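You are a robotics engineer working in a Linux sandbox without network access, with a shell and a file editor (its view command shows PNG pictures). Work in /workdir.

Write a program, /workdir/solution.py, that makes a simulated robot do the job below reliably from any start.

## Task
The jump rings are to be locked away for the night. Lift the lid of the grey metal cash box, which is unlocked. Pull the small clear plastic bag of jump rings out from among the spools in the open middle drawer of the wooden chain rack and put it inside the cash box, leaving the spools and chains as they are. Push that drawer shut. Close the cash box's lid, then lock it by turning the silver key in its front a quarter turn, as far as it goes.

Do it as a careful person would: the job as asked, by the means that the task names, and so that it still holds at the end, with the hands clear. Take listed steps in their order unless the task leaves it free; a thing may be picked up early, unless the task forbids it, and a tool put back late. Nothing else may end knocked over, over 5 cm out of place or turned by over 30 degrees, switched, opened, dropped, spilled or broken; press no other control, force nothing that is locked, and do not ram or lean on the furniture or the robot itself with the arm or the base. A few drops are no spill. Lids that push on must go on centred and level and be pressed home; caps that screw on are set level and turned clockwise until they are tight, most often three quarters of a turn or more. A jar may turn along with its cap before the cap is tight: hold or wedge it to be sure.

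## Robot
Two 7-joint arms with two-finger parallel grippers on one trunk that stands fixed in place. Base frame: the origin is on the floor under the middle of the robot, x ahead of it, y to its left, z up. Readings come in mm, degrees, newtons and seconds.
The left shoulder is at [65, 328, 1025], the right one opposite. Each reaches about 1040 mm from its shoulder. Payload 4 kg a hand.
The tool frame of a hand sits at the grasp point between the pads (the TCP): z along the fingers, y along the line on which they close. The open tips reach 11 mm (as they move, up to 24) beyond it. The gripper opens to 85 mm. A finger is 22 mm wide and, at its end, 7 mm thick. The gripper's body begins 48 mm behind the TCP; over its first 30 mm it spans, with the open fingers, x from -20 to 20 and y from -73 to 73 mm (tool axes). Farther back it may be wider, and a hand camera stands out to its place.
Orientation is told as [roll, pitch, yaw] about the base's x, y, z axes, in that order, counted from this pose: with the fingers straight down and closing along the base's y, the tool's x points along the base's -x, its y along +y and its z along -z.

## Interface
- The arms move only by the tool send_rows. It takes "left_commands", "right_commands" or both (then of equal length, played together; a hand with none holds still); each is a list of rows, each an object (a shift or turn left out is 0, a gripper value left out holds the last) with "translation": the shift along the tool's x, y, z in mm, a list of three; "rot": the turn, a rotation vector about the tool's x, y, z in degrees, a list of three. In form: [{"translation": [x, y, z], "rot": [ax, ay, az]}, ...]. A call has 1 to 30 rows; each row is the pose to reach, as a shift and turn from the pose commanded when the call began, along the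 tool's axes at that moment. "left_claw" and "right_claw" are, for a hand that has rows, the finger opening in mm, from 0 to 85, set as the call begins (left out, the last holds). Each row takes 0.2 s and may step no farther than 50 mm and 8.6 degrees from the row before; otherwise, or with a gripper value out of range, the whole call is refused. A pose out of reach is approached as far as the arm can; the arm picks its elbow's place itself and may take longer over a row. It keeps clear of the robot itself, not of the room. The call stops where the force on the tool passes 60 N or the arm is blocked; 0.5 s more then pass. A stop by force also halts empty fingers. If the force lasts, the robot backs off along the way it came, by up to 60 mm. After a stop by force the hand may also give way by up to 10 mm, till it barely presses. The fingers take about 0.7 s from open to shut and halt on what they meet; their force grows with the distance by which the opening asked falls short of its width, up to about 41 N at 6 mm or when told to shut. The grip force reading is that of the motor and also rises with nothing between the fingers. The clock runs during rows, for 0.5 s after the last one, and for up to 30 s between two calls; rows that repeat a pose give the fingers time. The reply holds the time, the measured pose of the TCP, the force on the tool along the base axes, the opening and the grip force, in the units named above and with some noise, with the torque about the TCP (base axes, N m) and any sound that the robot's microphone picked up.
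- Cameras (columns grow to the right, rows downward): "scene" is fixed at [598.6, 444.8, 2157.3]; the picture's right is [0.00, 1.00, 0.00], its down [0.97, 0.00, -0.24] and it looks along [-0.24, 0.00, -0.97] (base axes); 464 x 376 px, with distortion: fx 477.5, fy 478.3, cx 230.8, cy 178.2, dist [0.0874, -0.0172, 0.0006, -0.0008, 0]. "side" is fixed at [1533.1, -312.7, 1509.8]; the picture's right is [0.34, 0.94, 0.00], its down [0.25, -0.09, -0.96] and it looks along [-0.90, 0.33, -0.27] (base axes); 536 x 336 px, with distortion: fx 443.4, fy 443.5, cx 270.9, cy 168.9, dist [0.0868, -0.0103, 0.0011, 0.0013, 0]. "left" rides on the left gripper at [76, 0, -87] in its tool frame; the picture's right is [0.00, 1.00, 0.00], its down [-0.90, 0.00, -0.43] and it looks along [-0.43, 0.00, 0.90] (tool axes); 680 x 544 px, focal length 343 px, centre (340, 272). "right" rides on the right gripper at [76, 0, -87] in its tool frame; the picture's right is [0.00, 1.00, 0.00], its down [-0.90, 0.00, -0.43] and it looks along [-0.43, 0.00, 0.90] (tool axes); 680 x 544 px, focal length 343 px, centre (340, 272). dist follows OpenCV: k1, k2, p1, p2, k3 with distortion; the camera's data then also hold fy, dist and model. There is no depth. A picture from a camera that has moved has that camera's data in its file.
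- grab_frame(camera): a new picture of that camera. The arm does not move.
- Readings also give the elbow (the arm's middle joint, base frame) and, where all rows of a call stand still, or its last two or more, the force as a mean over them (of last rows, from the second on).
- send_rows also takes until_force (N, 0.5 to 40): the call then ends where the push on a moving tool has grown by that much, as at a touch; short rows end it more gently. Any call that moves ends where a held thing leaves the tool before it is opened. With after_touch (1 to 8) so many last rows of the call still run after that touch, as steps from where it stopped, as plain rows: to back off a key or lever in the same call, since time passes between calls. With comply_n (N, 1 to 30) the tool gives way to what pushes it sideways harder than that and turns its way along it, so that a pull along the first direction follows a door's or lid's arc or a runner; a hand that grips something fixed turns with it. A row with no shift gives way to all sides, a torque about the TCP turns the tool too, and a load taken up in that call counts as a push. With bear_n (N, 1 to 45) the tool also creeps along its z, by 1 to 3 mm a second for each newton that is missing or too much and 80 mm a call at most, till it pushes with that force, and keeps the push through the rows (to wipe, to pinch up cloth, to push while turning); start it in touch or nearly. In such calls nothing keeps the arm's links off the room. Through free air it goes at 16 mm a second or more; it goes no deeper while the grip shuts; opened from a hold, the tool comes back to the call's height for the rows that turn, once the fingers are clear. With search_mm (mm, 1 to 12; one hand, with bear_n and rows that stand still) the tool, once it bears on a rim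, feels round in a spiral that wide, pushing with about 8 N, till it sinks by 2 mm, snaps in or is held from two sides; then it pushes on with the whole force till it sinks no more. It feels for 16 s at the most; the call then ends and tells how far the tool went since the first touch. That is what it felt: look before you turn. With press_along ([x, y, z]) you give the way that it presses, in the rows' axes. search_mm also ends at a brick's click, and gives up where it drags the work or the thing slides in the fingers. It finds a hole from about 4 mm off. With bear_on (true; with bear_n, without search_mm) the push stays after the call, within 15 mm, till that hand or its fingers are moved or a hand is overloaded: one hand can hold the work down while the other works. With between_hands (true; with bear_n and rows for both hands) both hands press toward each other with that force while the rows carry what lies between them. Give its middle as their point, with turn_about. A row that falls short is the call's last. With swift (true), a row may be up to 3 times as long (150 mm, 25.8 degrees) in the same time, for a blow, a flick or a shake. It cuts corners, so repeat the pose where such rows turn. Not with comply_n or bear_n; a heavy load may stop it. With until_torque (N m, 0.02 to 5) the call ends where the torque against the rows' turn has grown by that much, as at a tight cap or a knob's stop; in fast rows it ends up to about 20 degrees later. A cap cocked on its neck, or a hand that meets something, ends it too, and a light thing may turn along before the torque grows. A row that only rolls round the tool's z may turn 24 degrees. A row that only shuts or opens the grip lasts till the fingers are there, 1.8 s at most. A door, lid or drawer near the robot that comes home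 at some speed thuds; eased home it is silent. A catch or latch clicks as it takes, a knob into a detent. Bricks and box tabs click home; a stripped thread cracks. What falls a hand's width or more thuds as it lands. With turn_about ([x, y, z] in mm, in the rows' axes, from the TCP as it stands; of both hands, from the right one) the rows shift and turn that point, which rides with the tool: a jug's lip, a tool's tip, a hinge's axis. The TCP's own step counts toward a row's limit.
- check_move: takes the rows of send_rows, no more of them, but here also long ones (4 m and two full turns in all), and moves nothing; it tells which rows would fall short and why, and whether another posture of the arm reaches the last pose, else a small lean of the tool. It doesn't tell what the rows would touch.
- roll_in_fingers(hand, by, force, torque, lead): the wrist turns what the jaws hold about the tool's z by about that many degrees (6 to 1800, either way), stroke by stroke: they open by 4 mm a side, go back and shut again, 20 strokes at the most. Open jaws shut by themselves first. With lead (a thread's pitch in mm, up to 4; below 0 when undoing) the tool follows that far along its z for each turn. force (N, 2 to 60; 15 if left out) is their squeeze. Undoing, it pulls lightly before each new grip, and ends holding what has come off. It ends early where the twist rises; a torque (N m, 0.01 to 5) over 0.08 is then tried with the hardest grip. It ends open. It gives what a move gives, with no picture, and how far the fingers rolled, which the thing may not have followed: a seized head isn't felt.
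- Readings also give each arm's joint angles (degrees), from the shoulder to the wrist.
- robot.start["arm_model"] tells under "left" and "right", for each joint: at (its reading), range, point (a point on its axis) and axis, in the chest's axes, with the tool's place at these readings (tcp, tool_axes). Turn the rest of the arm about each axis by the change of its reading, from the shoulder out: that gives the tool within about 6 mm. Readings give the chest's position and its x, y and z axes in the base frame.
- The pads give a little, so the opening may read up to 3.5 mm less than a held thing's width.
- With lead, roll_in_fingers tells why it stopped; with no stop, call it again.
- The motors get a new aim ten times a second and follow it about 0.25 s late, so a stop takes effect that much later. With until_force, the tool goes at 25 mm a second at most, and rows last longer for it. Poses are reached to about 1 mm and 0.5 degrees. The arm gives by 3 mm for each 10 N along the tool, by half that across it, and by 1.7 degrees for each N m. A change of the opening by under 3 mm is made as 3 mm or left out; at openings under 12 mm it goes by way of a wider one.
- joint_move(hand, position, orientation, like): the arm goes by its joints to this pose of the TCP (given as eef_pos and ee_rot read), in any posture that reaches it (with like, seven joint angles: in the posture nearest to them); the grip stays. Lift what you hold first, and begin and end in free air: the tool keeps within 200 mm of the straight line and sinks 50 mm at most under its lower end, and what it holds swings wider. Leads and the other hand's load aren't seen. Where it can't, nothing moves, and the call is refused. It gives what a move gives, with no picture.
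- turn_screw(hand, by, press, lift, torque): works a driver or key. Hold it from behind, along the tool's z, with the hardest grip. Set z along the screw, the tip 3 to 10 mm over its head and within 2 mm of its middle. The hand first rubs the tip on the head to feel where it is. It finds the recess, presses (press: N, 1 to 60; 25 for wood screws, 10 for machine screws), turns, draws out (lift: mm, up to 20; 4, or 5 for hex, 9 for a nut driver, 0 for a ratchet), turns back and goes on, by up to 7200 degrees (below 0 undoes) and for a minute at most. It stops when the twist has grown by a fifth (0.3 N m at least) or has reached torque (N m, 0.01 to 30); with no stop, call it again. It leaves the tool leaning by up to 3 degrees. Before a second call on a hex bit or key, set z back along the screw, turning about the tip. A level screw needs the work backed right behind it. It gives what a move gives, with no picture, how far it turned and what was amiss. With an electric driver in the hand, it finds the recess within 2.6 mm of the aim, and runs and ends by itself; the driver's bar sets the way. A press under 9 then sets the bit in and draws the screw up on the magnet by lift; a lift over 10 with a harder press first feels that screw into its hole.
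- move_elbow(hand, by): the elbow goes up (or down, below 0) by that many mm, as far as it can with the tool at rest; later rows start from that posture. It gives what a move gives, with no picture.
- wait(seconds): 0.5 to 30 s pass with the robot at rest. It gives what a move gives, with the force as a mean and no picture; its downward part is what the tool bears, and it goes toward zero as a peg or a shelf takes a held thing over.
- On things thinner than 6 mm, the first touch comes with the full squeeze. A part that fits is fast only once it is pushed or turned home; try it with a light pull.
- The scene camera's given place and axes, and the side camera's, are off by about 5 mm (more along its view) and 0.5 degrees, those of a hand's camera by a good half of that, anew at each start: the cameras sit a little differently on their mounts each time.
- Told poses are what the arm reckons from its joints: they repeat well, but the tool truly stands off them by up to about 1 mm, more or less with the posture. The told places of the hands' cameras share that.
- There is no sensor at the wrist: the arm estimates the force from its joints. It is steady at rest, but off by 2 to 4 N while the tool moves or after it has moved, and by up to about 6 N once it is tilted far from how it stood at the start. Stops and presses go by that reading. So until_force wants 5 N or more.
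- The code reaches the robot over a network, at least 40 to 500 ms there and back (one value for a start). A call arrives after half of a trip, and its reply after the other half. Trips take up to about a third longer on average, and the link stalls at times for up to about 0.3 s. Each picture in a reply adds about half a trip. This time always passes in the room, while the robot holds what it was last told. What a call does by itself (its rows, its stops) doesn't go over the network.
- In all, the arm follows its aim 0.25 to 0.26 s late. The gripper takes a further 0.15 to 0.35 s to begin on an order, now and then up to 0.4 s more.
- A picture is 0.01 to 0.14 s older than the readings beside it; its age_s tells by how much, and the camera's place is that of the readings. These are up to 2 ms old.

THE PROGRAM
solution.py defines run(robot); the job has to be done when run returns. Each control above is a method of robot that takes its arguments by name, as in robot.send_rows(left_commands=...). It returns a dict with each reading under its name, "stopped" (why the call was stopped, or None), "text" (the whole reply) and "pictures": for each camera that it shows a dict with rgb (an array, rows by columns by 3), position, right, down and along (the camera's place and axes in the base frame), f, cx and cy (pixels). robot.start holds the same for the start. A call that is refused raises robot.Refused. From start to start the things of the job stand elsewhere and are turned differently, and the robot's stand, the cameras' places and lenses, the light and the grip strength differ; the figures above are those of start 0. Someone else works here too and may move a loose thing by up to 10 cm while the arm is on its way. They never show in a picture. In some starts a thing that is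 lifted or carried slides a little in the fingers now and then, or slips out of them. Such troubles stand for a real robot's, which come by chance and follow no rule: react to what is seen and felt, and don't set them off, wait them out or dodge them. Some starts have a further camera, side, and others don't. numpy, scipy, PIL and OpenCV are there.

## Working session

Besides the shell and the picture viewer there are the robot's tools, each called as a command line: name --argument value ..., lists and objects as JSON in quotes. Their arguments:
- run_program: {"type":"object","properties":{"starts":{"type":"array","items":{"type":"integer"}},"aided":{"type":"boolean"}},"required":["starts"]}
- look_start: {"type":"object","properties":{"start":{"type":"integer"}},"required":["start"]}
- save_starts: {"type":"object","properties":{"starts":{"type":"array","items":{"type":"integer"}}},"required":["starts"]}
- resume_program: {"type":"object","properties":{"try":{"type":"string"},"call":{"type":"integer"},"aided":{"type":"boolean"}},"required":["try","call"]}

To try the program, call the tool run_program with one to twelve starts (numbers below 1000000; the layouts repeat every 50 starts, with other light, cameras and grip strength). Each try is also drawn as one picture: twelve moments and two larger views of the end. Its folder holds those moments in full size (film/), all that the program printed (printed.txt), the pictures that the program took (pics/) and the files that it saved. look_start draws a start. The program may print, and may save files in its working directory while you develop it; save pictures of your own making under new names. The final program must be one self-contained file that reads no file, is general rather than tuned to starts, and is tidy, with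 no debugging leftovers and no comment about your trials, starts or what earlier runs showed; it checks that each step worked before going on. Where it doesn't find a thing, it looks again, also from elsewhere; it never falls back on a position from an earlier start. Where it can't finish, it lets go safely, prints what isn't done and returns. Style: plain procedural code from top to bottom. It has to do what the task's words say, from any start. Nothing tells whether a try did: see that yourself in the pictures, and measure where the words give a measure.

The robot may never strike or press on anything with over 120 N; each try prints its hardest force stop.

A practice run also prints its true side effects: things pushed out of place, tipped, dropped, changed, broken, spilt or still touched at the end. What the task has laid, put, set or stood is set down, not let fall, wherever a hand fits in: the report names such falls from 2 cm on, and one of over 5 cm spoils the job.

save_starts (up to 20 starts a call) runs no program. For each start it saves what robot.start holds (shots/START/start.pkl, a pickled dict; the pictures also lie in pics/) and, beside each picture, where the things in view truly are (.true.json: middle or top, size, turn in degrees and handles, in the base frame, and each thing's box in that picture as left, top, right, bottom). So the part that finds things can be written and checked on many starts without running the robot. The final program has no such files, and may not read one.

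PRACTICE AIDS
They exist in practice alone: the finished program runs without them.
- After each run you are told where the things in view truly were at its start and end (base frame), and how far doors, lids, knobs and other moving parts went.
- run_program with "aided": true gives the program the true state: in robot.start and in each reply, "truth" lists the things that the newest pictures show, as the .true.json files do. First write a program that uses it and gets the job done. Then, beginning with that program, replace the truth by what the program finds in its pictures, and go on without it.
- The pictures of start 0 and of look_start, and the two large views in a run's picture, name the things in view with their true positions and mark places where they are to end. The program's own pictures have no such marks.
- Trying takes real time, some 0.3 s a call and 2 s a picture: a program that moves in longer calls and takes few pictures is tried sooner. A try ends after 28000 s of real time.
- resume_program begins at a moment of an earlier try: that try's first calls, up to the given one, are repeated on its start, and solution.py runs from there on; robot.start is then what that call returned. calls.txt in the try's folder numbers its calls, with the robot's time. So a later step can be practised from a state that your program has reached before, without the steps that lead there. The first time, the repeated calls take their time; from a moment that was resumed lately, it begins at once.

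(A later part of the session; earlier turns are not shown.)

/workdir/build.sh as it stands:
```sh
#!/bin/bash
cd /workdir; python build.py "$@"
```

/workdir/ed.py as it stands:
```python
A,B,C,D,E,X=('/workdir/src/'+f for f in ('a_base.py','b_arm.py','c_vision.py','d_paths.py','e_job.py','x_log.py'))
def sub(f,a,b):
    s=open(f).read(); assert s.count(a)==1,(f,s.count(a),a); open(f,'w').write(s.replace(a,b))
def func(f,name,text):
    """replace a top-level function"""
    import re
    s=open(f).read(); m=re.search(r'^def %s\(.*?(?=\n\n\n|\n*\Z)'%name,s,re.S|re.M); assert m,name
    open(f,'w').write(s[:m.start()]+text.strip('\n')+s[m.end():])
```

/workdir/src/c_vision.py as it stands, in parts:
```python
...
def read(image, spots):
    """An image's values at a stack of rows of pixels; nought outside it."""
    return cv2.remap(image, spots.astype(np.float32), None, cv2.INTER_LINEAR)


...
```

```bash
cd /workdir && cat src/e_job.py
```

```text
# ---------------------------------------------------------------- finding things

def look(hand):
    return as_view(grab(hand), hand)


def unfold():
    """Draw both hands up and toward their shoulders, fold the arms with the cameras on top, and calibrate those."""
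    for hand in HANDS:
        p, R = tool_pose(hand)
        outward = (p - shoulder_of(hand)) * (1, 1, 0)
        outward /= np.linalg.norm(outward)
        tipped = Rotation.from_rotvec(np.cross(outward, (0, 0, 8)), degrees=True).as_matrix() @ R
        move(hand, [(p - 80 * outward + (0, 0, 80), tipped)])
        if world['reading']['stopped'] or not joint_leg(hand, joints(hand), PARK, 3):
            raise GiveUp('an arm was stopped on its way')
    world['mount'] = {hand: calibrate(hand, [world['robot'].start, grab(hand)]) for hand in HANDS}


def locate(shots):
    """Search the whole table for the rack and the shut box in (reading, camera) pairs; tells whether both show."""
    views = [as_view(*shot) for shot in shots]
    rack, sure = fit(views, rack_parts, (550, 100, TABLE, 0, DRAWER_TRAVEL), (500, 800, 0, 85, 0), 16, 100000)
    box, surer = fit(views, box_parts, (550, 100, TABLE, 0, 0, 90), (500, 800, 0, 85, 0, 0), 16, 100000, grey_lid)
    if min(sure, surer) > 0.17:
        world.update(rack=rack, box=box)
    return 'box' in world


def survey():
    """Find the box and the rack from afar, with the hands' cameras panned if need be, and then from close by."""
    start = world['robot'].start
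    shots = [(start, camera) for camera in start['pictures']]
    shots += [(grab(camera), camera) for camera in start['pictures'] if camera not in HANDS]
    for pan in (0, 30, -30):
        for hand in HANDS:
            travel(hand, PARK + (0, 0, 0, 0, pan, 0, 0))
            shots.append((grab(hand), hand))
            travel(hand, PARK)
        if locate(shots):
            try:
                inspect_rack()
                inspect_box()
                return
            except GiveUp:
                travel(world.pop('busy', 'left'), PARK)
                del world['rack'], world['box']
    raise GiveUp('the cash box or the rack is not to be found')


def overviews(name, target, distance, hands):
    """Views of a thing, each from somewhere else, for as long as the caller asks for more."""
    options = list(VIEWS)
    for _ in range(3):
        hand, option = stand_by(lambda *o: view_path(world[name], target, distance, *o), options, hands)
        options = [o for o in options if o[1][0] != option[0]]
        yield look(hand)
    raise GiveUp('the %s is not to be seen' % name)


def inspect_rack():
    for view in overviews('rack', (30, 0, 200), 310, HANDS):
        place, quality = fit([view], rack_parts, world['rack'], (60, 60, 2, 10, 5), 7, 10000)
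        if quality > 0.3:
            world['rack'] = place
            return


def inspect_drawer():
    """Measure how far the drawer is out."""
    for view in overviews('rack', (70, 0, 200), 330, HANDS):
        place, quality = fit([view], rack_parts, np.r_[world['rack'][:4], 60], (0, 0, 0, 0, 70), 2, 200)
        if quality > 0.2:
            world['rack'] = place
            return


def inspect_box(hands=HANDS):
    """Find the box again, open or shut, even if it has been moved; gives the view of it."""
    x, y, _, yaw = world['box'][:4]
    for view in overviews('box', (85, 0, 60), 360, hands):
        fits = [fit([view], box_parts, (x, y, TABLE, yaw, lid, 45), (130, 130, 3, 30, 2, 50), 10, 25000)
                for lid in (0, LID_OPEN)]
        place, quality = max(fits, key=lambda f: f[1])
        if quality > 0.42:
            world['box'] = place
            return view


def refine_box(hand, lid_play=0):
    """Correct the box's place from close by; tells whether it was seen there."""
    x, y, _, yaw, lid, _ = world['box']
    place, quality = fit([look(hand)], box_parts, (x, y, TABLE, yaw, lid, 45), (11, 11, 3, 3, lid_play, 50), 2, 6000)
    seen = quality > 0.4 and np.abs(place[:2] - (x, y)).max() < 10
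    if seen:
        world['box'] = place
    return seen


def approach_box(path_of, options, claw, hands=HANDS, moving=None):
    """Bring a hand to the first pose of a path, and do so anew if it doesn't see the box where it stood."""
    for again in (False, True):
        hand, option = stand_by(path_of, options, hands, moving)
        grip(hand, claw)
        if refine_box(hand) or again:
            return hand, option
        inspect_box(hands)


def refine_bag(hand):
    """Correct the bag's place from over it; tells whether it was seen there."""
    place, quality = fit_bag([look(hand)], world['bag'], (22, 10, 0, 12), 4000)
    if quality > 0.5:
        world['bag'] = place
    return quality > 0.5


def approach_bag():
    """Search the drawer, stretch by stretch, till an open hand hovers over the bag and sees it edge on."""
    origin, axes = frame(world['rack'])
    among = np.r_[origin + axes @ (40, 0, DRAWER_FLOOR + BAG_HEIGHT), world['rack'][3]]
    for middle in (0, 90, -90):
        hand, option = stand_by(lambda *o: scan_path(middle, *o), SCANS)
        views = [look(hand) for pose in scan_path(middle, *option) if move(hand, [pose], 85)]
        world['bag'], quality = fit_bag(views, among, (40, 165, 0, 90), 60000)
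        if quality > 0.36:
            hand, option = stand_by(pinch_path, PINCHES)
            if refine_bag(hand):
                grip(hand, 22)
                return hand, option
    raise GiveUp('the bag is not to be seen in the drawer')


def spot_fallen_bag():
    """Look for the bag on the table between rack and box, from two places; tells whether it lies there."""
    for view in itertools.islice(overviews('rack', (50, -300, 0), 320, HANDS), 2):
        place, quality = fit_fallen_bag(view)
        if quality > 0.38:
            world['bag'] = place
            return True
    return False


def holding(hand):
    return opening(hand) > 0.25


def hold(hand, corners):
    """Note where the bag's corners, told in its own frame, lie in the tool's frame."""
    (origin, axes), (p, R) = frame(world['bag']), tool_pose(hand)
    world['held'] = (origin + corners @ axes.T - p) @ R


# ---------------------------------------------------------------- the steps

def raise_lid(hand, option):
    """Slip a finger under the lid's lip and raise the lid past its balance; tells whether all of that went through."""
    if not (move(hand, lift_path(*option)[1:2], until_force=10) and refine_box(hand)):
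        return False
    path = lift_path(*option)
    return move(hand, path[1:4], step=10) and move(hand, path[4:], step=25)


def open_lid():
    for _ in range(4):
        hand, option = approach_box(lift_path, LIFTS, 50, moving='lid')
        if not raise_lid(hand, option):
            withdraw(hand)
        inspect_box()
        if world['box'][4] > 90:
            return
    raise GiveUp('the lid stays down')


def take_bag():
    """Pinch the bag's top edge and draw it up out of its gap; gives the hand that has it."""
    for _ in range(4):
        hand, option = approach_bag()
        if move(hand, pinch_path(*option)[1:2], until_force=10) and refine_bag(hand):
            path = pinch_path(*option)
            move(hand, path[1:3], step=5, until_force=12)
            if 0.25 < grip(hand, 0) < 5:
                hold(hand, [(x * BAG_WIDTH / 2, 0, -z * BAG_HEIGHT) for x in (-1, 1) for z in (0, 1)])
                if move(hand, path[3:4], step=6) and move(hand, path[4:], step=20) and holding(hand):
                    return hand
                del world['held']
            grip(hand, 22)
        move(hand, pinch_path(*option)[:1])
    raise GiveUp('the bag does not stay in the fingers')


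def slide_fallen_bag():
    """Turn the bag under the finger tips or, once it lies end on, slide it briskly across the trim of the table."""
    hand, option = stand_by(slide_path, SLIDES)
    path = slide_path(*option)
    if move(hand, path[1:2], 14, until_force=10):
        move(hand, path[2:3], step=1.5, until_force=6)
        p, R = tool_pose(hand)
        move(hand, [(p, R)] * 3 + path[3:-2], step=15, swing=4, bear_n=7, press_along=(-R[2]).tolist())
        q, Q = tool_pose(hand)
        if abs(fallen_bag()[1]) < 20:
            move(hand, [(q, Q)] * 5 + [(q + path[-2][0] - path[-3][0], Q)], step=46, bear_n=5,
                 press_along=(-Q[2]).tolist())
            world['bag'] = np.r_[placed(world['rack'], [(TABLE_EDGE + (12, 0, 0), Q)])[0][0], world['rack'][3]]
    p, R = tool_pose(hand)
    move(hand, [(p + (0, 0, 12), R), path[-1]], step=15)


def pinch_overhang(hand, path):
    """Feel for the table's edge, pinch what stands out over it and lift that; tells whether the bag came along."""
    if move(hand, path[1:3], 24, step=20):
        move(hand, path[3:4], step=2, until_force=7)
        p, R = tool_pose(hand)
        move(hand, [(p - 1.5 * R[:, 2], R)])
        if 0.25 < grip(hand, 0) < 5:
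            hold(hand, [(x * BAG_HEIGHT / 2, y * BAG_WIDTH / 2, 0) for x in (-1, 1) for y in (-1, 1)])
            if move(hand, [(p + (0, 0, 12), R)], step=4) and move(hand, path[4:], step=20) and holding(hand):
                return True
            del world['held']
        grip(hand, 24)
    move(hand, path[1::-1])
    return False


def take_fallen_bag():
    """Slide the bag till it stands out over the table's edge and pinch it by its faces; gives the hand that has it."""
    for _ in range(10):
        if fallen_bag()[0][0] > TABLE_EDGE[0] + 23:
            slide_fallen_bag()
        else:
            hand, option = stand_by(overhang_path, OVERHANGS, moving='bag')
            if pinch_overhang(hand, overhang_path(*option)):
                return hand
        spot_fallen_bag()
    raise GiveUp('the fallen bag does not come off the table')


def carry_bag(hand):
    """Carry the bag from the drawer to the box, low over drawer and table; gives the way to lay it down."""
    carries = [(extra + back / 4, (back, *option)) for extra, option in LAYS for back in (0, 70, 150)]
    _, (back, *option), _ = plan(lambda *o: carry_path(hand, *o), carries, (hand,), onward=True)
    move(hand, carry_path(hand, back, *option)[1:3], step=25, swing=5)
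    return option


def lay_bag(hand, option):
    """Lay the bag on the box's floor, if it is still in the fingers."""
    if holding(hand) and not refine_box(hand):
        inspect_box((hand,))
        _, option = stand_by(lay_path, LAYS, (hand,))
    path = lay_path(*option)
    if holding(hand) and move(hand, path[1:2], step=20):
        move(hand, path[2:3], step=1.5, until_force=6)
        del world['held']
        for wider in (11, 14):
            grip(hand, opening(hand) + wider)
        move(hand, path[3:], step=20)
    world.pop('held', None)


def stow_bag():
    """Take the bag from the drawer, or from the table if it has slipped there, till it is seen in the box."""
    for attempt in range(4):
        if attempt and spot_fallen_bag():
            hand, option = stand_by(lay_path, LAYS, (take_fallen_bag(),))
        else:
            hand = take_bag()
            option = carry_bag(hand)
        lay_bag(hand, option)
        if pale_area(inspect_box()) > 400:
            return
    raise GiveUp('the bag is not in the box')


def shut_drawer():
    """Push a cheek of the drawer with shut fingers till the drawer is home."""
    for _ in range(3):
        hand, option = stand_by(push_path, PUSHES, moving='drawer')
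        path = push_path(*option)
        if move(hand, path[1:2], claw=0) and move(hand, path[2:3], step=10, until_force=30):
            move(hand, path[3:4], step=4, until_force=15)
        move(hand, path[4:])
        world['rack'][4] = 0
        inspect_drawer()
        if world['rack'][4] < 7:
            return
    raise GiveUp('the drawer stays out')


def lower_lid(hand, option):
    """Pinch the lid's front wall, tip it on to the lower finger and ease it down; tells whether that went through."""
    stages = lower_paths(*option)
    if not (move(hand, stages[1] + stages[2], step=10) and grip(hand, 12) > 13 and move(hand, stages[3])):
        return False
    for stage, claw, angle in ((4, 24, 62), (5, 32, 58)):
        grip(hand, claw)
        world['box'][4] = angle
        refine_box(hand, 8)
        if not move(hand, lower_paths(*option)[stage], step=10):
            return False
    if not move(hand, lower_paths(*option)[6], claw=44, step=10):
        return False
    world['box'][4] = 14
    refine_box(hand, 4)
    for _ in range(3):
        stages = lower_paths(*option)
        if move(hand, stages[7], step=10, until_force=7):
            return move(hand, stages[8], step=20)
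        world['box'][:3] -= 3 * frame(world['box'])[1][:, 0]
    return False


def close_lid():
    inspect_box()
    for _ in range(3):
        hand, option = approach_box(lambda slant: sum(lower_paths(slant), []), LOWERS, 34, moving='lid')
        if lower_lid(hand, option):
            world['box'][4] = 0
        else:
            withdraw(hand)
            world['box'][4] = LID_OPEN
        inspect_box()
        if world['box'][4] < 1.5:
            return
    raise GiveUp('the lid stays up')


def swing_key(first, last, depth, claw, least):
    """Grip the key's head and, if it is that wide, swing it round its axis; gives the width held at the end."""
    hand, option = approach_box(lambda tilt: key_path(first, last, depth, tilt), TURNS, claw)
    path, width = key_path(first, last, depth, *option), 0
    if move(hand, path[1:2]) and move(hand, path[2:3], step=10, until_force=10):
        if grip(hand, 0) > least and move(hand, path[3:-2]):
            width = opening(hand)
        grip(hand, opening(hand) + 14)
    p, R = tool_pose(hand)
    move(hand, [(p - 30 * R[:, 2], R), path[-1]])
    refine_box(hand)
    return width


def lock_box():
    """Turn the level key half way by its edges, then by its faces till it stands upright at its stop."""
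    for _ in range(3):
        swing_key(0, 42, 6, 34, 18)
        if 1.5 < swing_key(-22, 3, 10, 30, 1.5) < 5 and world['box'][5] < 25:
            return
    raise GiveUp('the key does not turn')


def withdraw(hand):
    """Open the fingers a little, and draw the hand back along them and up."""
    grip(hand, min(85, opening(hand) + 20))
    p, R = tool_pose(hand)
    move(hand, [(p - 35 * R[:, 2], R), (p - 60 * R[:, 2] + (0, 0, 70), R)], step=20)


def let_go():
    """Lower what the busy hand still holds till it touches, and take the hand away."""
    hand = world.get('busy', 'left')
    p, R = tool_pose(hand)
    if world.pop('held', None) is not None and holding(hand):
        move(hand, [(np.r_[p[:2], TABLE + 40], R)], step=10, until_force=7)
    withdraw(hand)


def run(robot):
    world.clear()
    world.update(robot=robot, reading=robot.start, model=robot.start['arm_model'])
    steps = [('open the cash box', open_lid), ('put the bag in it', stow_bag), ('shut the drawer', shut_drawer),
             ('close the lid', close_lid), ('lock the box', lock_box)]
    try:
        unfold()
        survey()
        while steps:
            steps[0][1]()
            del steps[0]
    except (GiveUp, robot.Refused) as reason:
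        print('Not done: %s (%s).' % (', '.join(name for name, _ in steps), reason))
    try:
        if steps:
            let_go()
        travel(world.get('busy', 'left'), PARK)
    except (GiveUp, robot.Refused) as reason:
        print('The arm is not folded away (%s).' % reason)
```

```bash
cd /workdir && cat src/d_paths.py; cat ff.py; cat _v.py | head -80; cat src/z_drop.py; cat fl3.sh
```

```text
# ---------------------------------------------------------------- paths of the hand

def view_path(place, target, distance, heading, tilt, steeper=14):
    """A pose from which the hand's camera has a thing's point in the clear part of its picture."""
    R = aim(heading, tilt)
    camera = np.array(target) - distance * aim(heading, tilt - steeper)[:, 2]
    return placed(place, [(camera - R @ (76, 0, -87), R)])


def scan_path(middle, heading, tilt):
    """Three poses side by side that look steeply down into the drawer."""
    targets = [(35, middle, 200) + aside * turn('z', heading)[:, 1] for aside in (-45, 0, 45)]
    return [view_path(world['rack'], target, 230, heading, tilt, 22)[0] for target in targets]


def lid_pose(angle, slant, edge, depth, gap):
    """The lower pad against an edge of the lid, its tip a depth beyond; slant is the tool's tilt to the lid."""
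    R = aim(0, slant - angle, 90)
    contact = HINGE + turn('y', angle) @ (np.array([edge[0], LIP_Y, edge[1]]) - HINGE)
    upward = turn('y', angle - slant)[:, 0]
    return contact + upward * gap / 2 - R[:, 2] * (tip_length(gap) - depth), R


def lift_path(last_tilt):
    """Hover, stand before the lip, slip a finger under it, raise the lid past its balance and draw back."""
    path = [lid_pose(0, 50, (-50, 150), 8, 50), lid_pose(0, 50, (-28, 62), 8, 50),
            lid_pose(0, 50, (-20, 53.5), 8, 50), lid_pose(0, 50, (-8.5, 53.5), 8, 50)]
    path += [lid_pose(a, a + np.interp(a, (20, 90), (50, last_tilt)), (-8.5, 57), 8.5, 50) for a in range(0, 91, 3)]
    return placed(world['box'], path + [(path[-1][0] + (-110, 0, 15), path[-1][1])])


def pinch_path(tilt, ahead, depth, roll):
    """Hover, stand over the bag, lower the pads round its top edge, draw it out and lift it clear."""
    heading = world['bag'][3]
    R = aim(heading, tilt, roll)
    corner = world['bag'][:3] + turn('z', heading) @ (ahead, 0, -depth)
    tcp = corner + 11 * R[:, 0] - 24 * R[:, 2]
    drawn = aim(heading, tilt + 9 * (tilt > 45), roll)
    back = turn('z', heading)[:, 0] * (-25 if tilt < 45 else -70)
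    return [(tcp + back + (0, 0, 90), drawn), (tcp + back / 5 + (0, 0, depth + 14), R), (tcp, R),
            (tcp + 24 * (R - drawn)[:, 2] + (0, 0, 56), drawn), (tcp + back + (0, 0, 125), drawn)]


def fallen_bag():
    """Where the lying bag's middle is in the rack's frame, and how far it is from lying end on to the table's edge."""
    origin, axes = frame(world['rack'])
    return (world['bag'][:3] - origin) @ axes, (world['bag'][3] - world['rack'][3] + 90) % 180 - 90


def slide_path(heading, tilt):
    """Hover, press on the bag's far end, turn it while sliding it to and fro, slide it over the edge, and draw back."""
    middle, askew = fallen_bag()
    spin = np.clip(-askew, -45, 45)
    end = middle + turn('z', askew) @ (17, 0, 0)
    axes = [aim(heading + spin * k, tilt) for k in np.linspace(-0.5, 0.5, 6)]
    leaning = turn('x', np.clip(0.6 * (end[1] + 295), 0, 25) * (end[0] > 40)) @ axes[0]
    stops = [(np.minimum(end + (-30, 0, 110), (200, -300, 110)), leaning)]
    stops += [(end + (0, 0, z), leaning) for z in (12, -6)]
    stops += [(TABLE_EDGE + (x, 0, 0), R) for x, R in zip((70, 110) * 3, axes)]
    stops += [(TABLE_EDGE + offset, axes[-1]) for offset in ((22, 0, 0), (0, -35, 110))]
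    return placed(world['rack'], [(tip + R @ (11, 0, -24), R) for tip, R in stops])


def overhang_path(heading, roll):
    """Hover, come level with the table, bring the pads over and under the bag as far as the edge, and lift it."""
    R = aim(heading, 90, roll)
    tcp = TABLE_EDGE + (0, 0, 1.5) - 24 * R[:, 2]
    stops = [(-50, 110), (-50, 0), (-12, 0), (6, 0), (5, 25), (25, 120)]
    return placed(world['rack'], [(tcp + ahead * R[:, 2] + (0, 0, up), R) for ahead, up in stops])


def lay_path(heading, lean, tilt, aside):
    """Hover, bring the leaning bag down on to the box's floor, and draw back."""
    R = turn('z', heading) @ turn('x', lean) @ aim(0, tilt)
    corners = world['held'] @ R.T
    knuckles = [R @ (x, 62 * np.sign(lean), -55) for x in (-25, 25)]
    span = np.vstack([corners, knuckles])[:, :2]
    tcp = np.array([*((85, aside) - (span.min(0) + span.max(0)) / 2), -corners[:, 2].min()])
    away = -14 * R[:, 2] + (0, 0, 8)
    return placed(world['box'], [(tcp - 70 * R[:, 2] + (0, 0, 90), R), (tcp + (0, 0, 15), R), (tcp, R),
                                 (tcp + away, R), (tcp - 50 * R[:, 2] + (0, 0, 110), R)])


def carry_path(hand, back, *option):
    """From over the drawer, along the rack's front and round its corner, on to the path that lays the bag down."""
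    (p, R), path = tool_pose(hand), lay_path(*option)
    origin, axes = frame(world['rack'])
    here, there = (p - origin) @ axes, (path[0][0] - origin) @ axes
    corner = origin + axes @ (here[0] - back, np.clip(there[1], min(here[1], -280), 280), here[2])
    spin = Rotation.from_matrix(R.T @ path[0][1]).as_rotvec()
    return [(p, R), (corner, R @ Rotation.from_rotvec(0.4 * spin).as_matrix())] + path


def push_path(side, heading, tilt):
    """Hover, stand before a cheek of the drawer, push it nearly and then fully home, and draw back."""
    R = aim(heading, tilt, 90)
    shut = DRAWER_TRAVEL - world['rack'][4]
    stops = ((shut - 75, 70), (shut - 20, 0), (DRAWER_TRAVEL - 22, 0), (DRAWER_TRAVEL + 8, 0), (0, 70))
    return placed(world['rack'], [(np.array([x - 50, side * 180, 195 + z]) - 24 * R[:, 2], R) for x, z in stops])


def lower_paths(slant):
    """The stages of closing the lid: it is pinched at its front wall, then handed over to the lower finger."""
    def along(angles, slants, edge, depths, gap, n):
        steps = np.linspace(*zip(angles, slants, depths), n)
        return [lid_pose(a, s, edge, d, gap) for a, s, d in steps]

    stages = [[lid_pose(LID_OPEN, slant, (-25, 55), -90, 16)],
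              [lid_pose(LID_OPEN, slant, RIM_PINCH, -28, 16)],
              [lid_pose(LID_OPEN, slant, RIM_PINCH, 12, 16)],
              along((LID_OPEN, 65), (slant, 147), RIM_PINCH, (12, 12), 16, 15),
              along((62, 62), (142, 134), RIM_EDGE, (14, 7), 24, 4),
              along((60, 55), (128, 100), RIM_EDGE, (10, 9), 32, 7),
              along((51, 27), (97, 80), RIM_EDGE, (9, 8), 44, 7)
              + along((24, 14), (74, 64), LIP_EDGE, (7.5, 7.5), 44, 7),
              along((12, 4), (62, 54), LIP_EDGE, (7, 7), 44, 6)
              + along((3, -1.5), (53, 48.5), LIP_EDGE, (7, 7), 44, 16),
              [lid_pose(0, 50, (-28, 54), 7, 44), lid_pose(0, 50, (-50, 150), 7, 44)]]
    return [placed(world['box'], stage) for stage in stages]


def key_path(first, last, depth, tilt):
    """Hover, stand off the key, take its head between the pads, swing it through, and draw back."""
    path = []
    for angle, back in [(first / 2, 135), (first, 40)] + [(a, 0) for a in np.linspace(first, last, 15)] \
            + [(last, 30), (last / 2, 135)]:
        R = turn('x', angle) @ aim(0, tilt)
        path.append((KEY_HEAD - R[:, 2] * (24 - depth + back), R))
    return placed(world['box'], path)


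VIEWS = [(abs(heading) / 6 + abs(tilt - 45) / 3, (heading, tilt))
         for heading in (0, -25, 25, -50, 50) for tilt in (30, 45, 60)]
SCANS = [(abs(heading) / 6 + (tilt - 32), (heading, tilt))
         for heading in (0, -25, 25) for tilt in (32, 42, 52, 62)]
LIFTS = [(0, (50,)), (4, (62,)), (10, (72,))]
PINCHES = [(0, (30, -10, 15, 0)), (8, (40, -5, 13, 0)), (40, (50, 10, 10, 0)), (80, (58, 18, 8, 8))]
SLIDES = [(abs(heading - 15) + abs(tilt - 35), (heading, tilt)) for heading in (0, 15, 30) for tilt in (35, 20, 48)]
OVERHANGS = [(abs(heading), (heading, roll)) for heading in (0, -20, 20, -40, 40) for roll in (-90, 90)]
LAYS = [(extra + abs(aside) / 10 + 55 - lean, (heading * side, lean * side, tilt, aside))
        for extra, heading, tilt in ((0, 0, 5), (2, 30, 30), (3, 0, 30), (3, 30, 5), (3, -30, 5), (5, 55, 30),
                                     (10, 0, 42), (20, -20, 40), (20, 10, 52))
        for side in (-1, 1) for aside in (0, -35, 35) for lean in (55, 42)]
PUSHES = [(abs(heading) / 2 + (70 - tilt) / 4 + 4 * (side > 0), (side, heading, tilt))
          for side in (-1, 1) for heading in (0, -20, 20) for tilt in (70, 50, 30)]
LOWERS = [(0, (155,)), (3, (163,)), (8, (170,)), (8, (148,))]
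TURNS = [(0, (30,)), (6, (20,)), (6, (42,)), (15, (10,))]
src=open('dev.py').read()
exec(src)
from multiprocessing import Pool
cv2.setNumThreads(1)
base=re.search(r'^def fit_fallen_bag\(.*?(?=\n\n\n)',open('src/c_vision.py').read(),re.S|re.M)[0]
fs=sorted(glob.glob('runs/03[56]_*/*spotfallen*.png')+glob.glob('runs/0[56][046]_*/*spotfallen*.png')+glob.glob('runs/06[1-9]_*/*spotfallen*.png'))
fs=[f for k,f in enumerate(fs) if not('207' in f or '054_' in f or '056_start249' in f) or k%3==0]
def one(f):
    r,cam,w=loadpic(f); world.update(mount=w['mount'],rack=w['rack']); v=as_view(r,cam)
    g=w['true']['g']; o,A=frame(w['rack']); t=(np.array(g[0])-o)@A
    place,q=fit_fallen_bag(v); e=(place[:3]-g[0])@A
    return f,t,q,e,(place[3]-g[1])%180-90
for name,subs in eval(open(sys.argv[1]).read()):
    s=base
    for a,b in subs: assert a in s,a; s=s.replace(a,b)
    exec(s)
    with Pool(8) as P: R=P.map(one,fs)
    ispos=lambda r: abs(r[1][2])<3 and r[1][1]<-215
    ok=lambda r: np.abs(r[3][:2]).max()<8 and abs(r[4])<9
    print(name,'good',sum(ispos(r) and ok(r) for r in R),np.round(sorted(r[2] for r in R if ispos(r) and ok(r))[:30:3],2).tolist(),'\n   wrong',[(int(r[1][0]),round(float(r[2]),2)) for r in R if ispos(r) and not ok(r)],'\n   neg',np.round(sorted(r[2] for r in R if not ispos(r))[-4:],2).tolist(),flush=True)
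[('v1',[]),
 ('sat',[('/ 0.01,','/ 0.006,')]),
 ('mask15',[('clear[:18]','clear[:15]')]),
 ('third',[('(2 * met.sum(1) / np.maximum(shown.sum(1), 28) + third_best) / 3','(met.sum(1) / np.maximum(shown.sum(1), 32) + third_best) / 2')]),
 ('wide',[('(0, 0), 5))','(0, 0), 9))')]),
]

_carry_bag, _fit_flat = carry_bag, fit_fallen_bag
def inrack(p):
    o, A = frame(TRUE.get('rack', world['rack'])); return (np.array(p) - o) @ A
def fit_fallen_bag(view):
    place, q = _fit_flat(view); o, A = frame(world['rack']); g = TRUE['g']
    note('   FIT flat', (place[:3] - o) @ A, round(place[3] - world['rack'][3]), 'q %.2f' % q, 'err', (place[:3] - g[0]) @ turn('z', place[3]), round((place[3] - g[1] + 180) % 180 - 90, 1), 'true', inrack(g[0])); return place, q
DROPPED = []
def carry_bag(hand):
    if DROPPED: return _carry_bag(hand)
    DROPPED.append(1); rng = np.random.default_rng(int(world['reading']['clock'] * 1000))
    o, A = frame(world['rack']); b = world['box']; wall = ((b[:3] + turn('z', b[3]) @ (40, 125, 0) - o) @ A)[1]
    spot = o + A @ (rng.uniform(10, 80), min(-255, (wall - 209) / 2 + rng.uniform(-15, 15)), 0)
    def path(heading, lean, tilt):
        R = turn('z', world['rack'][3] + heading) @ turn('x', lean) @ aim(0, tilt); c = world['held'] @ R.T
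        t = spot - np.r_[c.mean(0)[:2], c[:, 2].min() - 6]; return [(t + (0, 0, 200) - 50 * A[:, 0], R), (t + (0, 0, 60), R), (t, R)]
    _, op = stand_by(path, [(rng.uniform(0, 25), (h, l, t)) for h in (-30, 0, 30, 60) for l in (0, 20, -20) for t in (15, 35)], (hand,))
    P = path(*op); move(hand, P[1:], step=25)
    grip(hand, 14); world['robot'].wait(seconds=1); move(hand, P[1::-1], 0); return LAYS[0][1]
_slide, _grip = slide_fallen_bag, grip
def slide_fallen_bag():
    _slide(); grab(world['busy']); note('   SLID', inrack(TRUE['g'][0]), TRUE['g'][1:], 'thought', inrack(world['bag'][:3]))
def grip(hand, claw):
    if 'pinch_overhang' in caller():
        p, R = tool_pose(hand); note('   TIP', inrack(p + 24 * R[:, 2])); grab(hand)
    return _grip(hand, claw)
def shut_drawer(): raise GiveUp('test ends')
def let_go(): pass
for d in runs/$1_*; do echo == $d $(grep -c "passed its limit" $d/log.txt) $(tail -1 $d/printed.txt | cut -c1-30); sed -n '/FIT flat/,$p' $d/log.txt | grep "FIT flat\|SLID\|TIP\|REFUS\|FIT pale" | python3 -c "
import sys,re
o=[]
for l in sys.stdin:
    n=re.findall(r'-?[\d.]+',l)
    if 'flat' in l: o.append('see(%s %s %s q%s)'%(n[0],n[1],n[3],n[4]))
    elif 'SLID' in l: o.append('slid(%s %s %.0f)'%(n[0],n[1],float(n[3]))) 
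    else: o.append(l.split()[0]+n[0] if n else l.split()[0])
print(' '.join(o)[:700])"; done
```

```bash
cd /workdir && python - <<'E'
exec(open('ed.py').read())
sub(C,'(2 * met.sum(1) / np.maximum(shown.sum(1), 28) + third_best) / 3','(met.sum(1) / np.maximum(shown.sum(1), 32) + third_best) / 2')
sub(E,'if quality > 0.38:','if quality > 0.32:')
E
cat > _v.py <<'E'
[('base',[]),
 ('sat',[('/ 0.01,','/ 0.006,')]),
 ('mask15',[('clear[:18]','clear[:15]')]),
 ('both',[('clear[:18]','clear[:15]'),('/ 0.01,','/ 0.007,')]),
]
E
OMP_NUM_THREADS=1 timeout 570 python ff.py _v.py
```

```text
base good 67 [0.21, 0.33, 0.35, 0.38, 0.41, 0.42, 0.44, 0.46, 0.46, 0.48] 
   wrong [(-10, 0.29), (-10, 0.27), (-35, 0.26), (-35, 0.28), (0, 0.45), (-37, 0.26), (-37, 0.26)] 
   neg [0.23, 0.25, 0.27, 0.28]
sat good 68 [0.28, 0.45, 0.48, 0.5, 0.51, 0.53, 0.54, 0.56, 0.56, 0.57] 
   wrong [(-10, 0.3), (-35, 0.31), (-35, 0.35), (0, 0.59), (-37, 0.34), (-37, 0.29)] 
   neg [0.34, 0.34, 0.34, 0.36]
mask15 good 68 [0.21, 0.35, 0.38, 0.39, 0.41, 0.43, 0.44, 0.46, 0.46, 0.47] 
   wrong [(-10, 0.45), (-35, 0.29), (-35, 0.32), (0, 0.45), (-37, 0.26), (-37, 0.31)] 
   neg [0.25, 0.26, 0.28, 0.29]
both good 69 [0.26, 0.42, 0.46, 0.5, 0.51, 0.51, 0.53, 0.54, 0.55, 0.55] 
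   wrong [(-35, 0.32), (-35, 0.38), (0, 0.55), (-37, 0.31), (-37, 0.35)] 
   neg [0.31, 0.31, 0.32, 0.34]
```

```bash
cd /workdir && python - <<'E'
exec(open('ed.py').read())
sub(C,'/ 0.01,','/ 0.006,')
sub(E,'if quality > 0.32:','if quality > 0.41:')
E
./build.sh src/x_log.py src/z_drop.py
```

```text
(no output)
```

run_program --starts '[249,237,262,274,281]' --aided true

```text
start 249: the program ran to its end; ended at 328 s after 121 calls; force stops 0; side effects: none; picture: runs/061_start249/film.png
truly, at the start (base frame, mm): cash box lid middle [696.0, -178.0, 1016.0], turned to -0.0 degrees (shut 0.0, open 105.0); small bag of jump rings middle [610.0, 350.0, 1111.0], turned 31.0 degrees; middle chain drawer middle [571.0, 309.0, 1106.0], slid to 125.0 (shut 0.0, open 125.0); cash box key middle [607.0, -195.0, 969.0], turned to 90.0 degrees (shut 0.0, open 90.0); gold rolo chain middle [529.0, 343.0, 1124.0]; gold figaro chain middle [530.0, 323.0, 1125.0]; gold wheat chain middle [530.0, 365.0, 1127.0]; green enamel chain middle [530.0, 304.0, 1126.0]; gold paperclip chain middle [530.0, 285.0, 1127.0]; gold ring chain middle [530.0, 404.0, 1125.0]; rainbow enamel chain middle [530.0, 265.0, 1127.0]; left looped gold chain middle [532.0, 368.0, 1062.0]; gold bar chain middle [529.0, 423.0, 1124.0]; red enamel chain middle [530.0, 245.0, 1125.0]; right looped gold chain middle [532.0, 244.0, 1064.0]; gold rolo chain spool middle [595.0, 357.0, 1102.0], turned -90.0 degrees
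truly, at the end (base frame, mm): cash box lid middle [824.0, -145.0, 1075.0], turned to 105.0 degrees (shut 0.0, open 105.0); small bag of jump rings middle [720.0, -137.0, 943.0], turned -3.0 degrees; cash box top [703.0, -174.0, 943.0], turned -76.0 degrees; middle chain drawer middle [607.0, 309.0, 1106.0], slid to 88.7 (shut 0.0, open 125.0); cash box key middle [608.0, -195.0, 969.0], turned to 90.0 degrees (shut 0.0, open 90.0)
truly, parts that move: cash box lid turns from 0 (shut) to 105 (open) degrees: -0 at the start, -0 to 105 on the way, 105 at the end; middle chain drawer slides from 0 (shut) to 125 (open) mm: 125 at the start, 88.7 to 125 on the way, 88.7 at the end; cash box key turns from 0 (shut) to 90 (open) degrees: 90 at the start, 90 to 90 on the way, 90 at the end; welder power key slides from 0 (shut) to 2 (open) mm: -0 at the start, -0 to -0 on the way, -0 at the end; top chain drawer slides from 0 (shut) to 125 (open) mm: 0 at the start, 0 to 0 on the way, 0 at the end
Not done: shut the drawer, close the lid, lock the box (test ends).

start 237: the program ran to its end; ended at 396 s after 145 calls; force stops 0; side effects: none; picture: runs/061_start237/film.png
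truly, at the start (base frame, mm): cash box lid middle [658.0, -146.0, 1016.0], turned to -0.0 degrees (shut 0.0, open 105.0); small bag of jump rings middle [610.0, 400.0, 1111.0], turned 31.0 degrees; middle chain drawer middle [571.0, 359.0, 1106.0], slid to 125.0 (shut 0.0, open 125.0); cash box key middle [570.0, -165.0, 969.0], turned to 90.0 degrees (shut 0.0, open 90.0); gold rolo chain middle [529.0, 393.0, 1124.0]; blue enamel chain middle [529.0, 275.0, 1124.0]; green bead chain middle [529.0, 255.0, 1123.0]; gold wheat chain middle [530.0, 415.0, 1127.0]; right looped gold chain middle [532.0, 294.0, 1064.0]; left looped gold chain middle [532.0, 418.0, 1062.0]; fine gold chain middle [529.0, 494.0, 1124.0]; green enamel chain spool middle [596.0, 371.0, 1102.0], turned -90.0 degrees; red enamel chain spool middle [596.0, 302.0, 1109.0], turned -90.0 degrees; gold rolo chain spool middle [595.0, 407.0, 1102.0], turned -90.0 degrees; garnet bead chain spool middle [595.0, 229.0, 1102.0], turned -90.0 degrees; gold cable chain spool middle [596.0, 441.0, 1102.0], turned -90.0 degrees
truly, at the end (base frame, mm): cash box lid middle [785.0, -109.0, 1075.0], turned to 105.0 degrees (shut 0.0, open 105.0); small bag of jump rings middle [564.0, 96.0, 940.0], turned -80.0 degrees; cash box top [665.0, -142.0, 943.0], turned -74.0 degrees; middle chain drawer middle [571.0, 359.0, 1106.0], slid to 125.0 (shut 0.0, open 125.0); cash box key middle [570.0, -166.0, 969.0], turned to 90.0 degrees (shut 0.0, open 90.0)
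truly, parts that move: cash box lid turns from 0 (shut) to 105 (open) degrees: -0 at the start, -0 to 105 on the way, 105 at the end; middle chain drawer slides from 0 (shut) to 125 (open) mm: 125 at the start, 125 to 125 on the way, 125 at the end; cash box key turns from 0 (shut) to 90 (open) degrees: 90 at the start, 90 to 90 on the way, 90 at the end; welder power key slides from 0 (shut) to 2 (open) mm: -0 at the start, -0 to -0 on the way, -0 at the end; top chain drawer slides from 0 (shut) to 125 (open) mm: 0 at the start, 0 to 0 on the way, 0 at the end; bottom chain drawer slides from 0 (shut) to 125 (open) mm: 0 at the start, 0 to 0 on the way, 0 at the end
Not done: put the bag in it, shut the drawer, close the lid, lock the box (the fallen bag does not come off the table).

start 262: the program ran to its end; ended at 291 s after 105 calls; force stops 0; side effects: none; picture: runs/061_start262/film.png
truly, at the start (base frame, mm): cash box lid middle [664.0, -269.0, 1016.0], turned to -0.0 degrees (shut 0.0, open 105.0); small bag of jump rings middle [962.0, 98.0, 1111.0], turned -14.0 degrees; middle chain drawer middle [905.0, 98.0, 1106.0], slid to 125.0 (shut 0.0, open 125.0); cash box key middle [597.0, -209.0, 969.0], turned to 90.0 degrees (shut 0.0, open 90.0); welding stylus middle [490.0, -554.0, 948.0], turned -135.0 degrees; spare gold rope chain spool middle [580.0, -552.0, 962.0], turned -135.0 degrees; cash box middle [665.0, -268.0, 966.0], turned -128.0 degrees; copper earth plate middle [388.0, -657.0, 946.0], turned -135.0 degrees
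truly, at the end (base frame, mm): cash box lid middle [776.0, -409.0, 1075.0], turned to 105.0 degrees (shut 0.0, open 105.0); small bag of jump rings middle [744.0, -297.0, 943.0], turned -92.0 degrees; cash box top [705.0, -307.0, 943.0], turned -144.0 degrees; middle chain drawer middle [905.0, 97.0, 1106.0], slid to 124.9 (shut 0.0, open 125.0); cash box key middle [651.0, -225.0, 969.0], turned to 90.0 degrees (shut 0.0, open 90.0)
truly, parts that move: cash box lid turns from 0 (shut) to 105 (open) degrees: -0 at the start, -0 to 105 on the way, 105 at the end; middle chain drawer slides from 0 (shut) to 125 (open) mm: 125 at the start, 124.9 to 125 on the way, 124.9 at the end; cash box key turns from 0 (shut) to 90 (open) degrees: 90 at the start, 90 to 90 on the way, 90 at the end; top chain drawer slides from 0 (shut) to 125 (open) mm: 0 at the start, 0 to 0 on the way, 0 at the end; bottom chain drawer slides from 0 (shut) to 125 (open) mm: 0 at the start, 0 to 0 on the way, 0 at the end
Not done: shut the drawer, close the lid, lock the box (test ends).

start 274: the program ran to its end; ended at 267 s after 93 calls; force stops 0; side effects: none; picture: runs/061_start274/film.png
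truly, at the start (base frame, mm): cash box lid middle [618.0, -82.0, 1016.0], turned to -0.0 degrees (shut 0.0, open 105.0); small bag of jump rings middle [560.0, 400.0, 1111.0], turned 31.0 degrees; middle chain drawer middle [521.0, 359.0, 1106.0], slid to 125.0 (shut 0.0, open 125.0); cash box key middle [529.0, -97.0, 969.0], turned to 90.0 degrees (shut 0.0, open 90.0); gold paperclip chain middle [480.0, 335.0, 1127.0]; green enamel chain middle [480.0, 354.0, 1126.0]; rainbow enamel chain middle [480.0, 315.0, 1127.0]; gold figaro chain middle [480.0, 373.0, 1125.0]; red enamel chain middle [480.0, 295.0, 1125.0]; gold rolo chain middle [479.0, 393.0, 1124.0]; blue enamel chain middle [479.0, 275.0, 1124.0]; green bead chain middle [479.0, 255.0, 1123.0]; gold wheat chain middle [480.0, 415.0, 1127.0]; right looped gold chain middle [482.0, 294.0, 1064.0]; left looped gold chain middle [482.0, 418.0, 1062.0]; red enamel chain spool middle [546.0, 302.0, 1109.0], turned -90.0 degrees
truly, at the end (base frame, mm): cash box lid middle [747.0, -52.0, 1075.0], turned to 105.0 degrees (shut 0.0, open 105.0); small bag of jump rings middle [650.0, -111.0, 943.0], turned 10.0 degrees; cash box top [626.0, -79.0, 943.0], turned -77.0 degrees; middle chain drawer middle [521.0, 359.0, 1106.0], slid to 125.0 (shut 0.0, open 125.0); cash box key middle [530.0, -98.0, 969.0], turned to 90.0 degrees (shut 0.0, open 90.0)
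truly, parts that move: cash box lid turns from 0 (shut) to 105 (open) degrees: -0 at the start, -0 to 105 on the way, 105 at the end; middle chain drawer slides from 0 (shut) to 125 (open) mm: 125 at the start, 125 to 125 on the way, 125 at the end; cash box key turns from 0 (shut) to 90 (open) degrees: 90 at the start, 90 to 90 on the way, 90 at the end; top chain drawer slides from 0 (shut) to 125 (open) mm: 0 at the start, 0 to 0 on the way, 0 at the end; bottom chain drawer slides from 0 (shut) to 125 (open) mm: 0 at the start, 0 to 0 on the way, 0 at the end
Not done: shut the drawer, close the lid, lock the box (test ends).

start 281: the program ran to its end; ended at 261 s after 104 calls; force stops 0; side effects: none; picture: runs/061_start281/film.png
truly, at the start (base frame, mm): cash box lid middle [636.0, -209.0, 1016.0], turned to -0.0 degrees (shut 0.0, open 105.0); small bag of jump rings middle [560.0, 300.0, 1111.0], turned 31.0 degrees; middle chain drawer middle [521.0, 259.0, 1106.0], slid to 125.0 (shut 0.0, open 125.0); cash box key middle [549.0, -188.0, 969.0], turned to 90.0 degrees (shut 0.0, open 90.0); gold cable chain middle [480.0, 333.0, 1126.0]; gold ring chain middle [480.0, 354.0, 1125.0]; gold wheat chain middle [480.0, 315.0, 1127.0]; gold bar chain middle [479.0, 373.0, 1124.0]; gold rolo chain middle [479.0, 293.0, 1124.0]; fine gold chain middle [479.0, 394.0, 1124.0]; gold figaro chain middle [480.0, 273.0, 1125.0]; left looped gold chain middle [482.0, 318.0, 1062.0]; double gold curb chain middle [480.0, 414.0, 1128.0]; green enamel chain middle [480.0, 254.0, 1126.0]; gold cable chain spool middle [546.0, 341.0, 1102.0], turned -90.0 degrees; gold rolo chain spool middle [545.0, 307.0, 1102.0], turned -90.0 degrees
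truly, at the end (base frame, mm): cash box lid middle [766.0, -233.0, 1075.0], turned to 105.0 degrees (shut 0.0, open 105.0); small bag of jump rings middle [654.0, -245.0, 943.0], turned 9.0 degrees; cash box top [644.0, -209.0, 943.0], turned -101.0 degrees; middle chain drawer middle [521.0, 259.0, 1106.0], slid to 125.0 (shut 0.0, open 125.0); cash box key middle [549.0, -188.0, 969.0], turned to 90.0 degrees (shut 0.0, open 90.0); red enamel chain middle [480.0, 195.0, 1125.0]; blue enamel chain middle [479.0, 175.0, 1124.0]
truly, parts that move: cash box lid turns from 0 (shut) to 105 (open) degrees: -0 at the start, -0 to 105 on the way, 105 at the end; middle chain drawer slides from 0 (shut) to 125 (open) mm: 125 at the start, 125 to 125 on the way, 125 at the end; cash box key turns from 0 (shut) to 90 (open) degrees: 90 at the start, 90 to 90 on the way, 90 at the end; welder power key slides from 0 (shut) to 2 (open) mm: -0 at the start, -0 to -0 on the way, -0 at the end; top chain drawer slides from 0 (shut) to 125 (open) mm: 0 at the start, 0 to 0 on the way, 0 at the end; bottom chain drawer slides from 0 (shut) to 125 (open) mm: 0 at the start, 0 to 0 on the way, 0 at the end
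Not done: shut the drawer, close the lid, lock the box (test ends).
```

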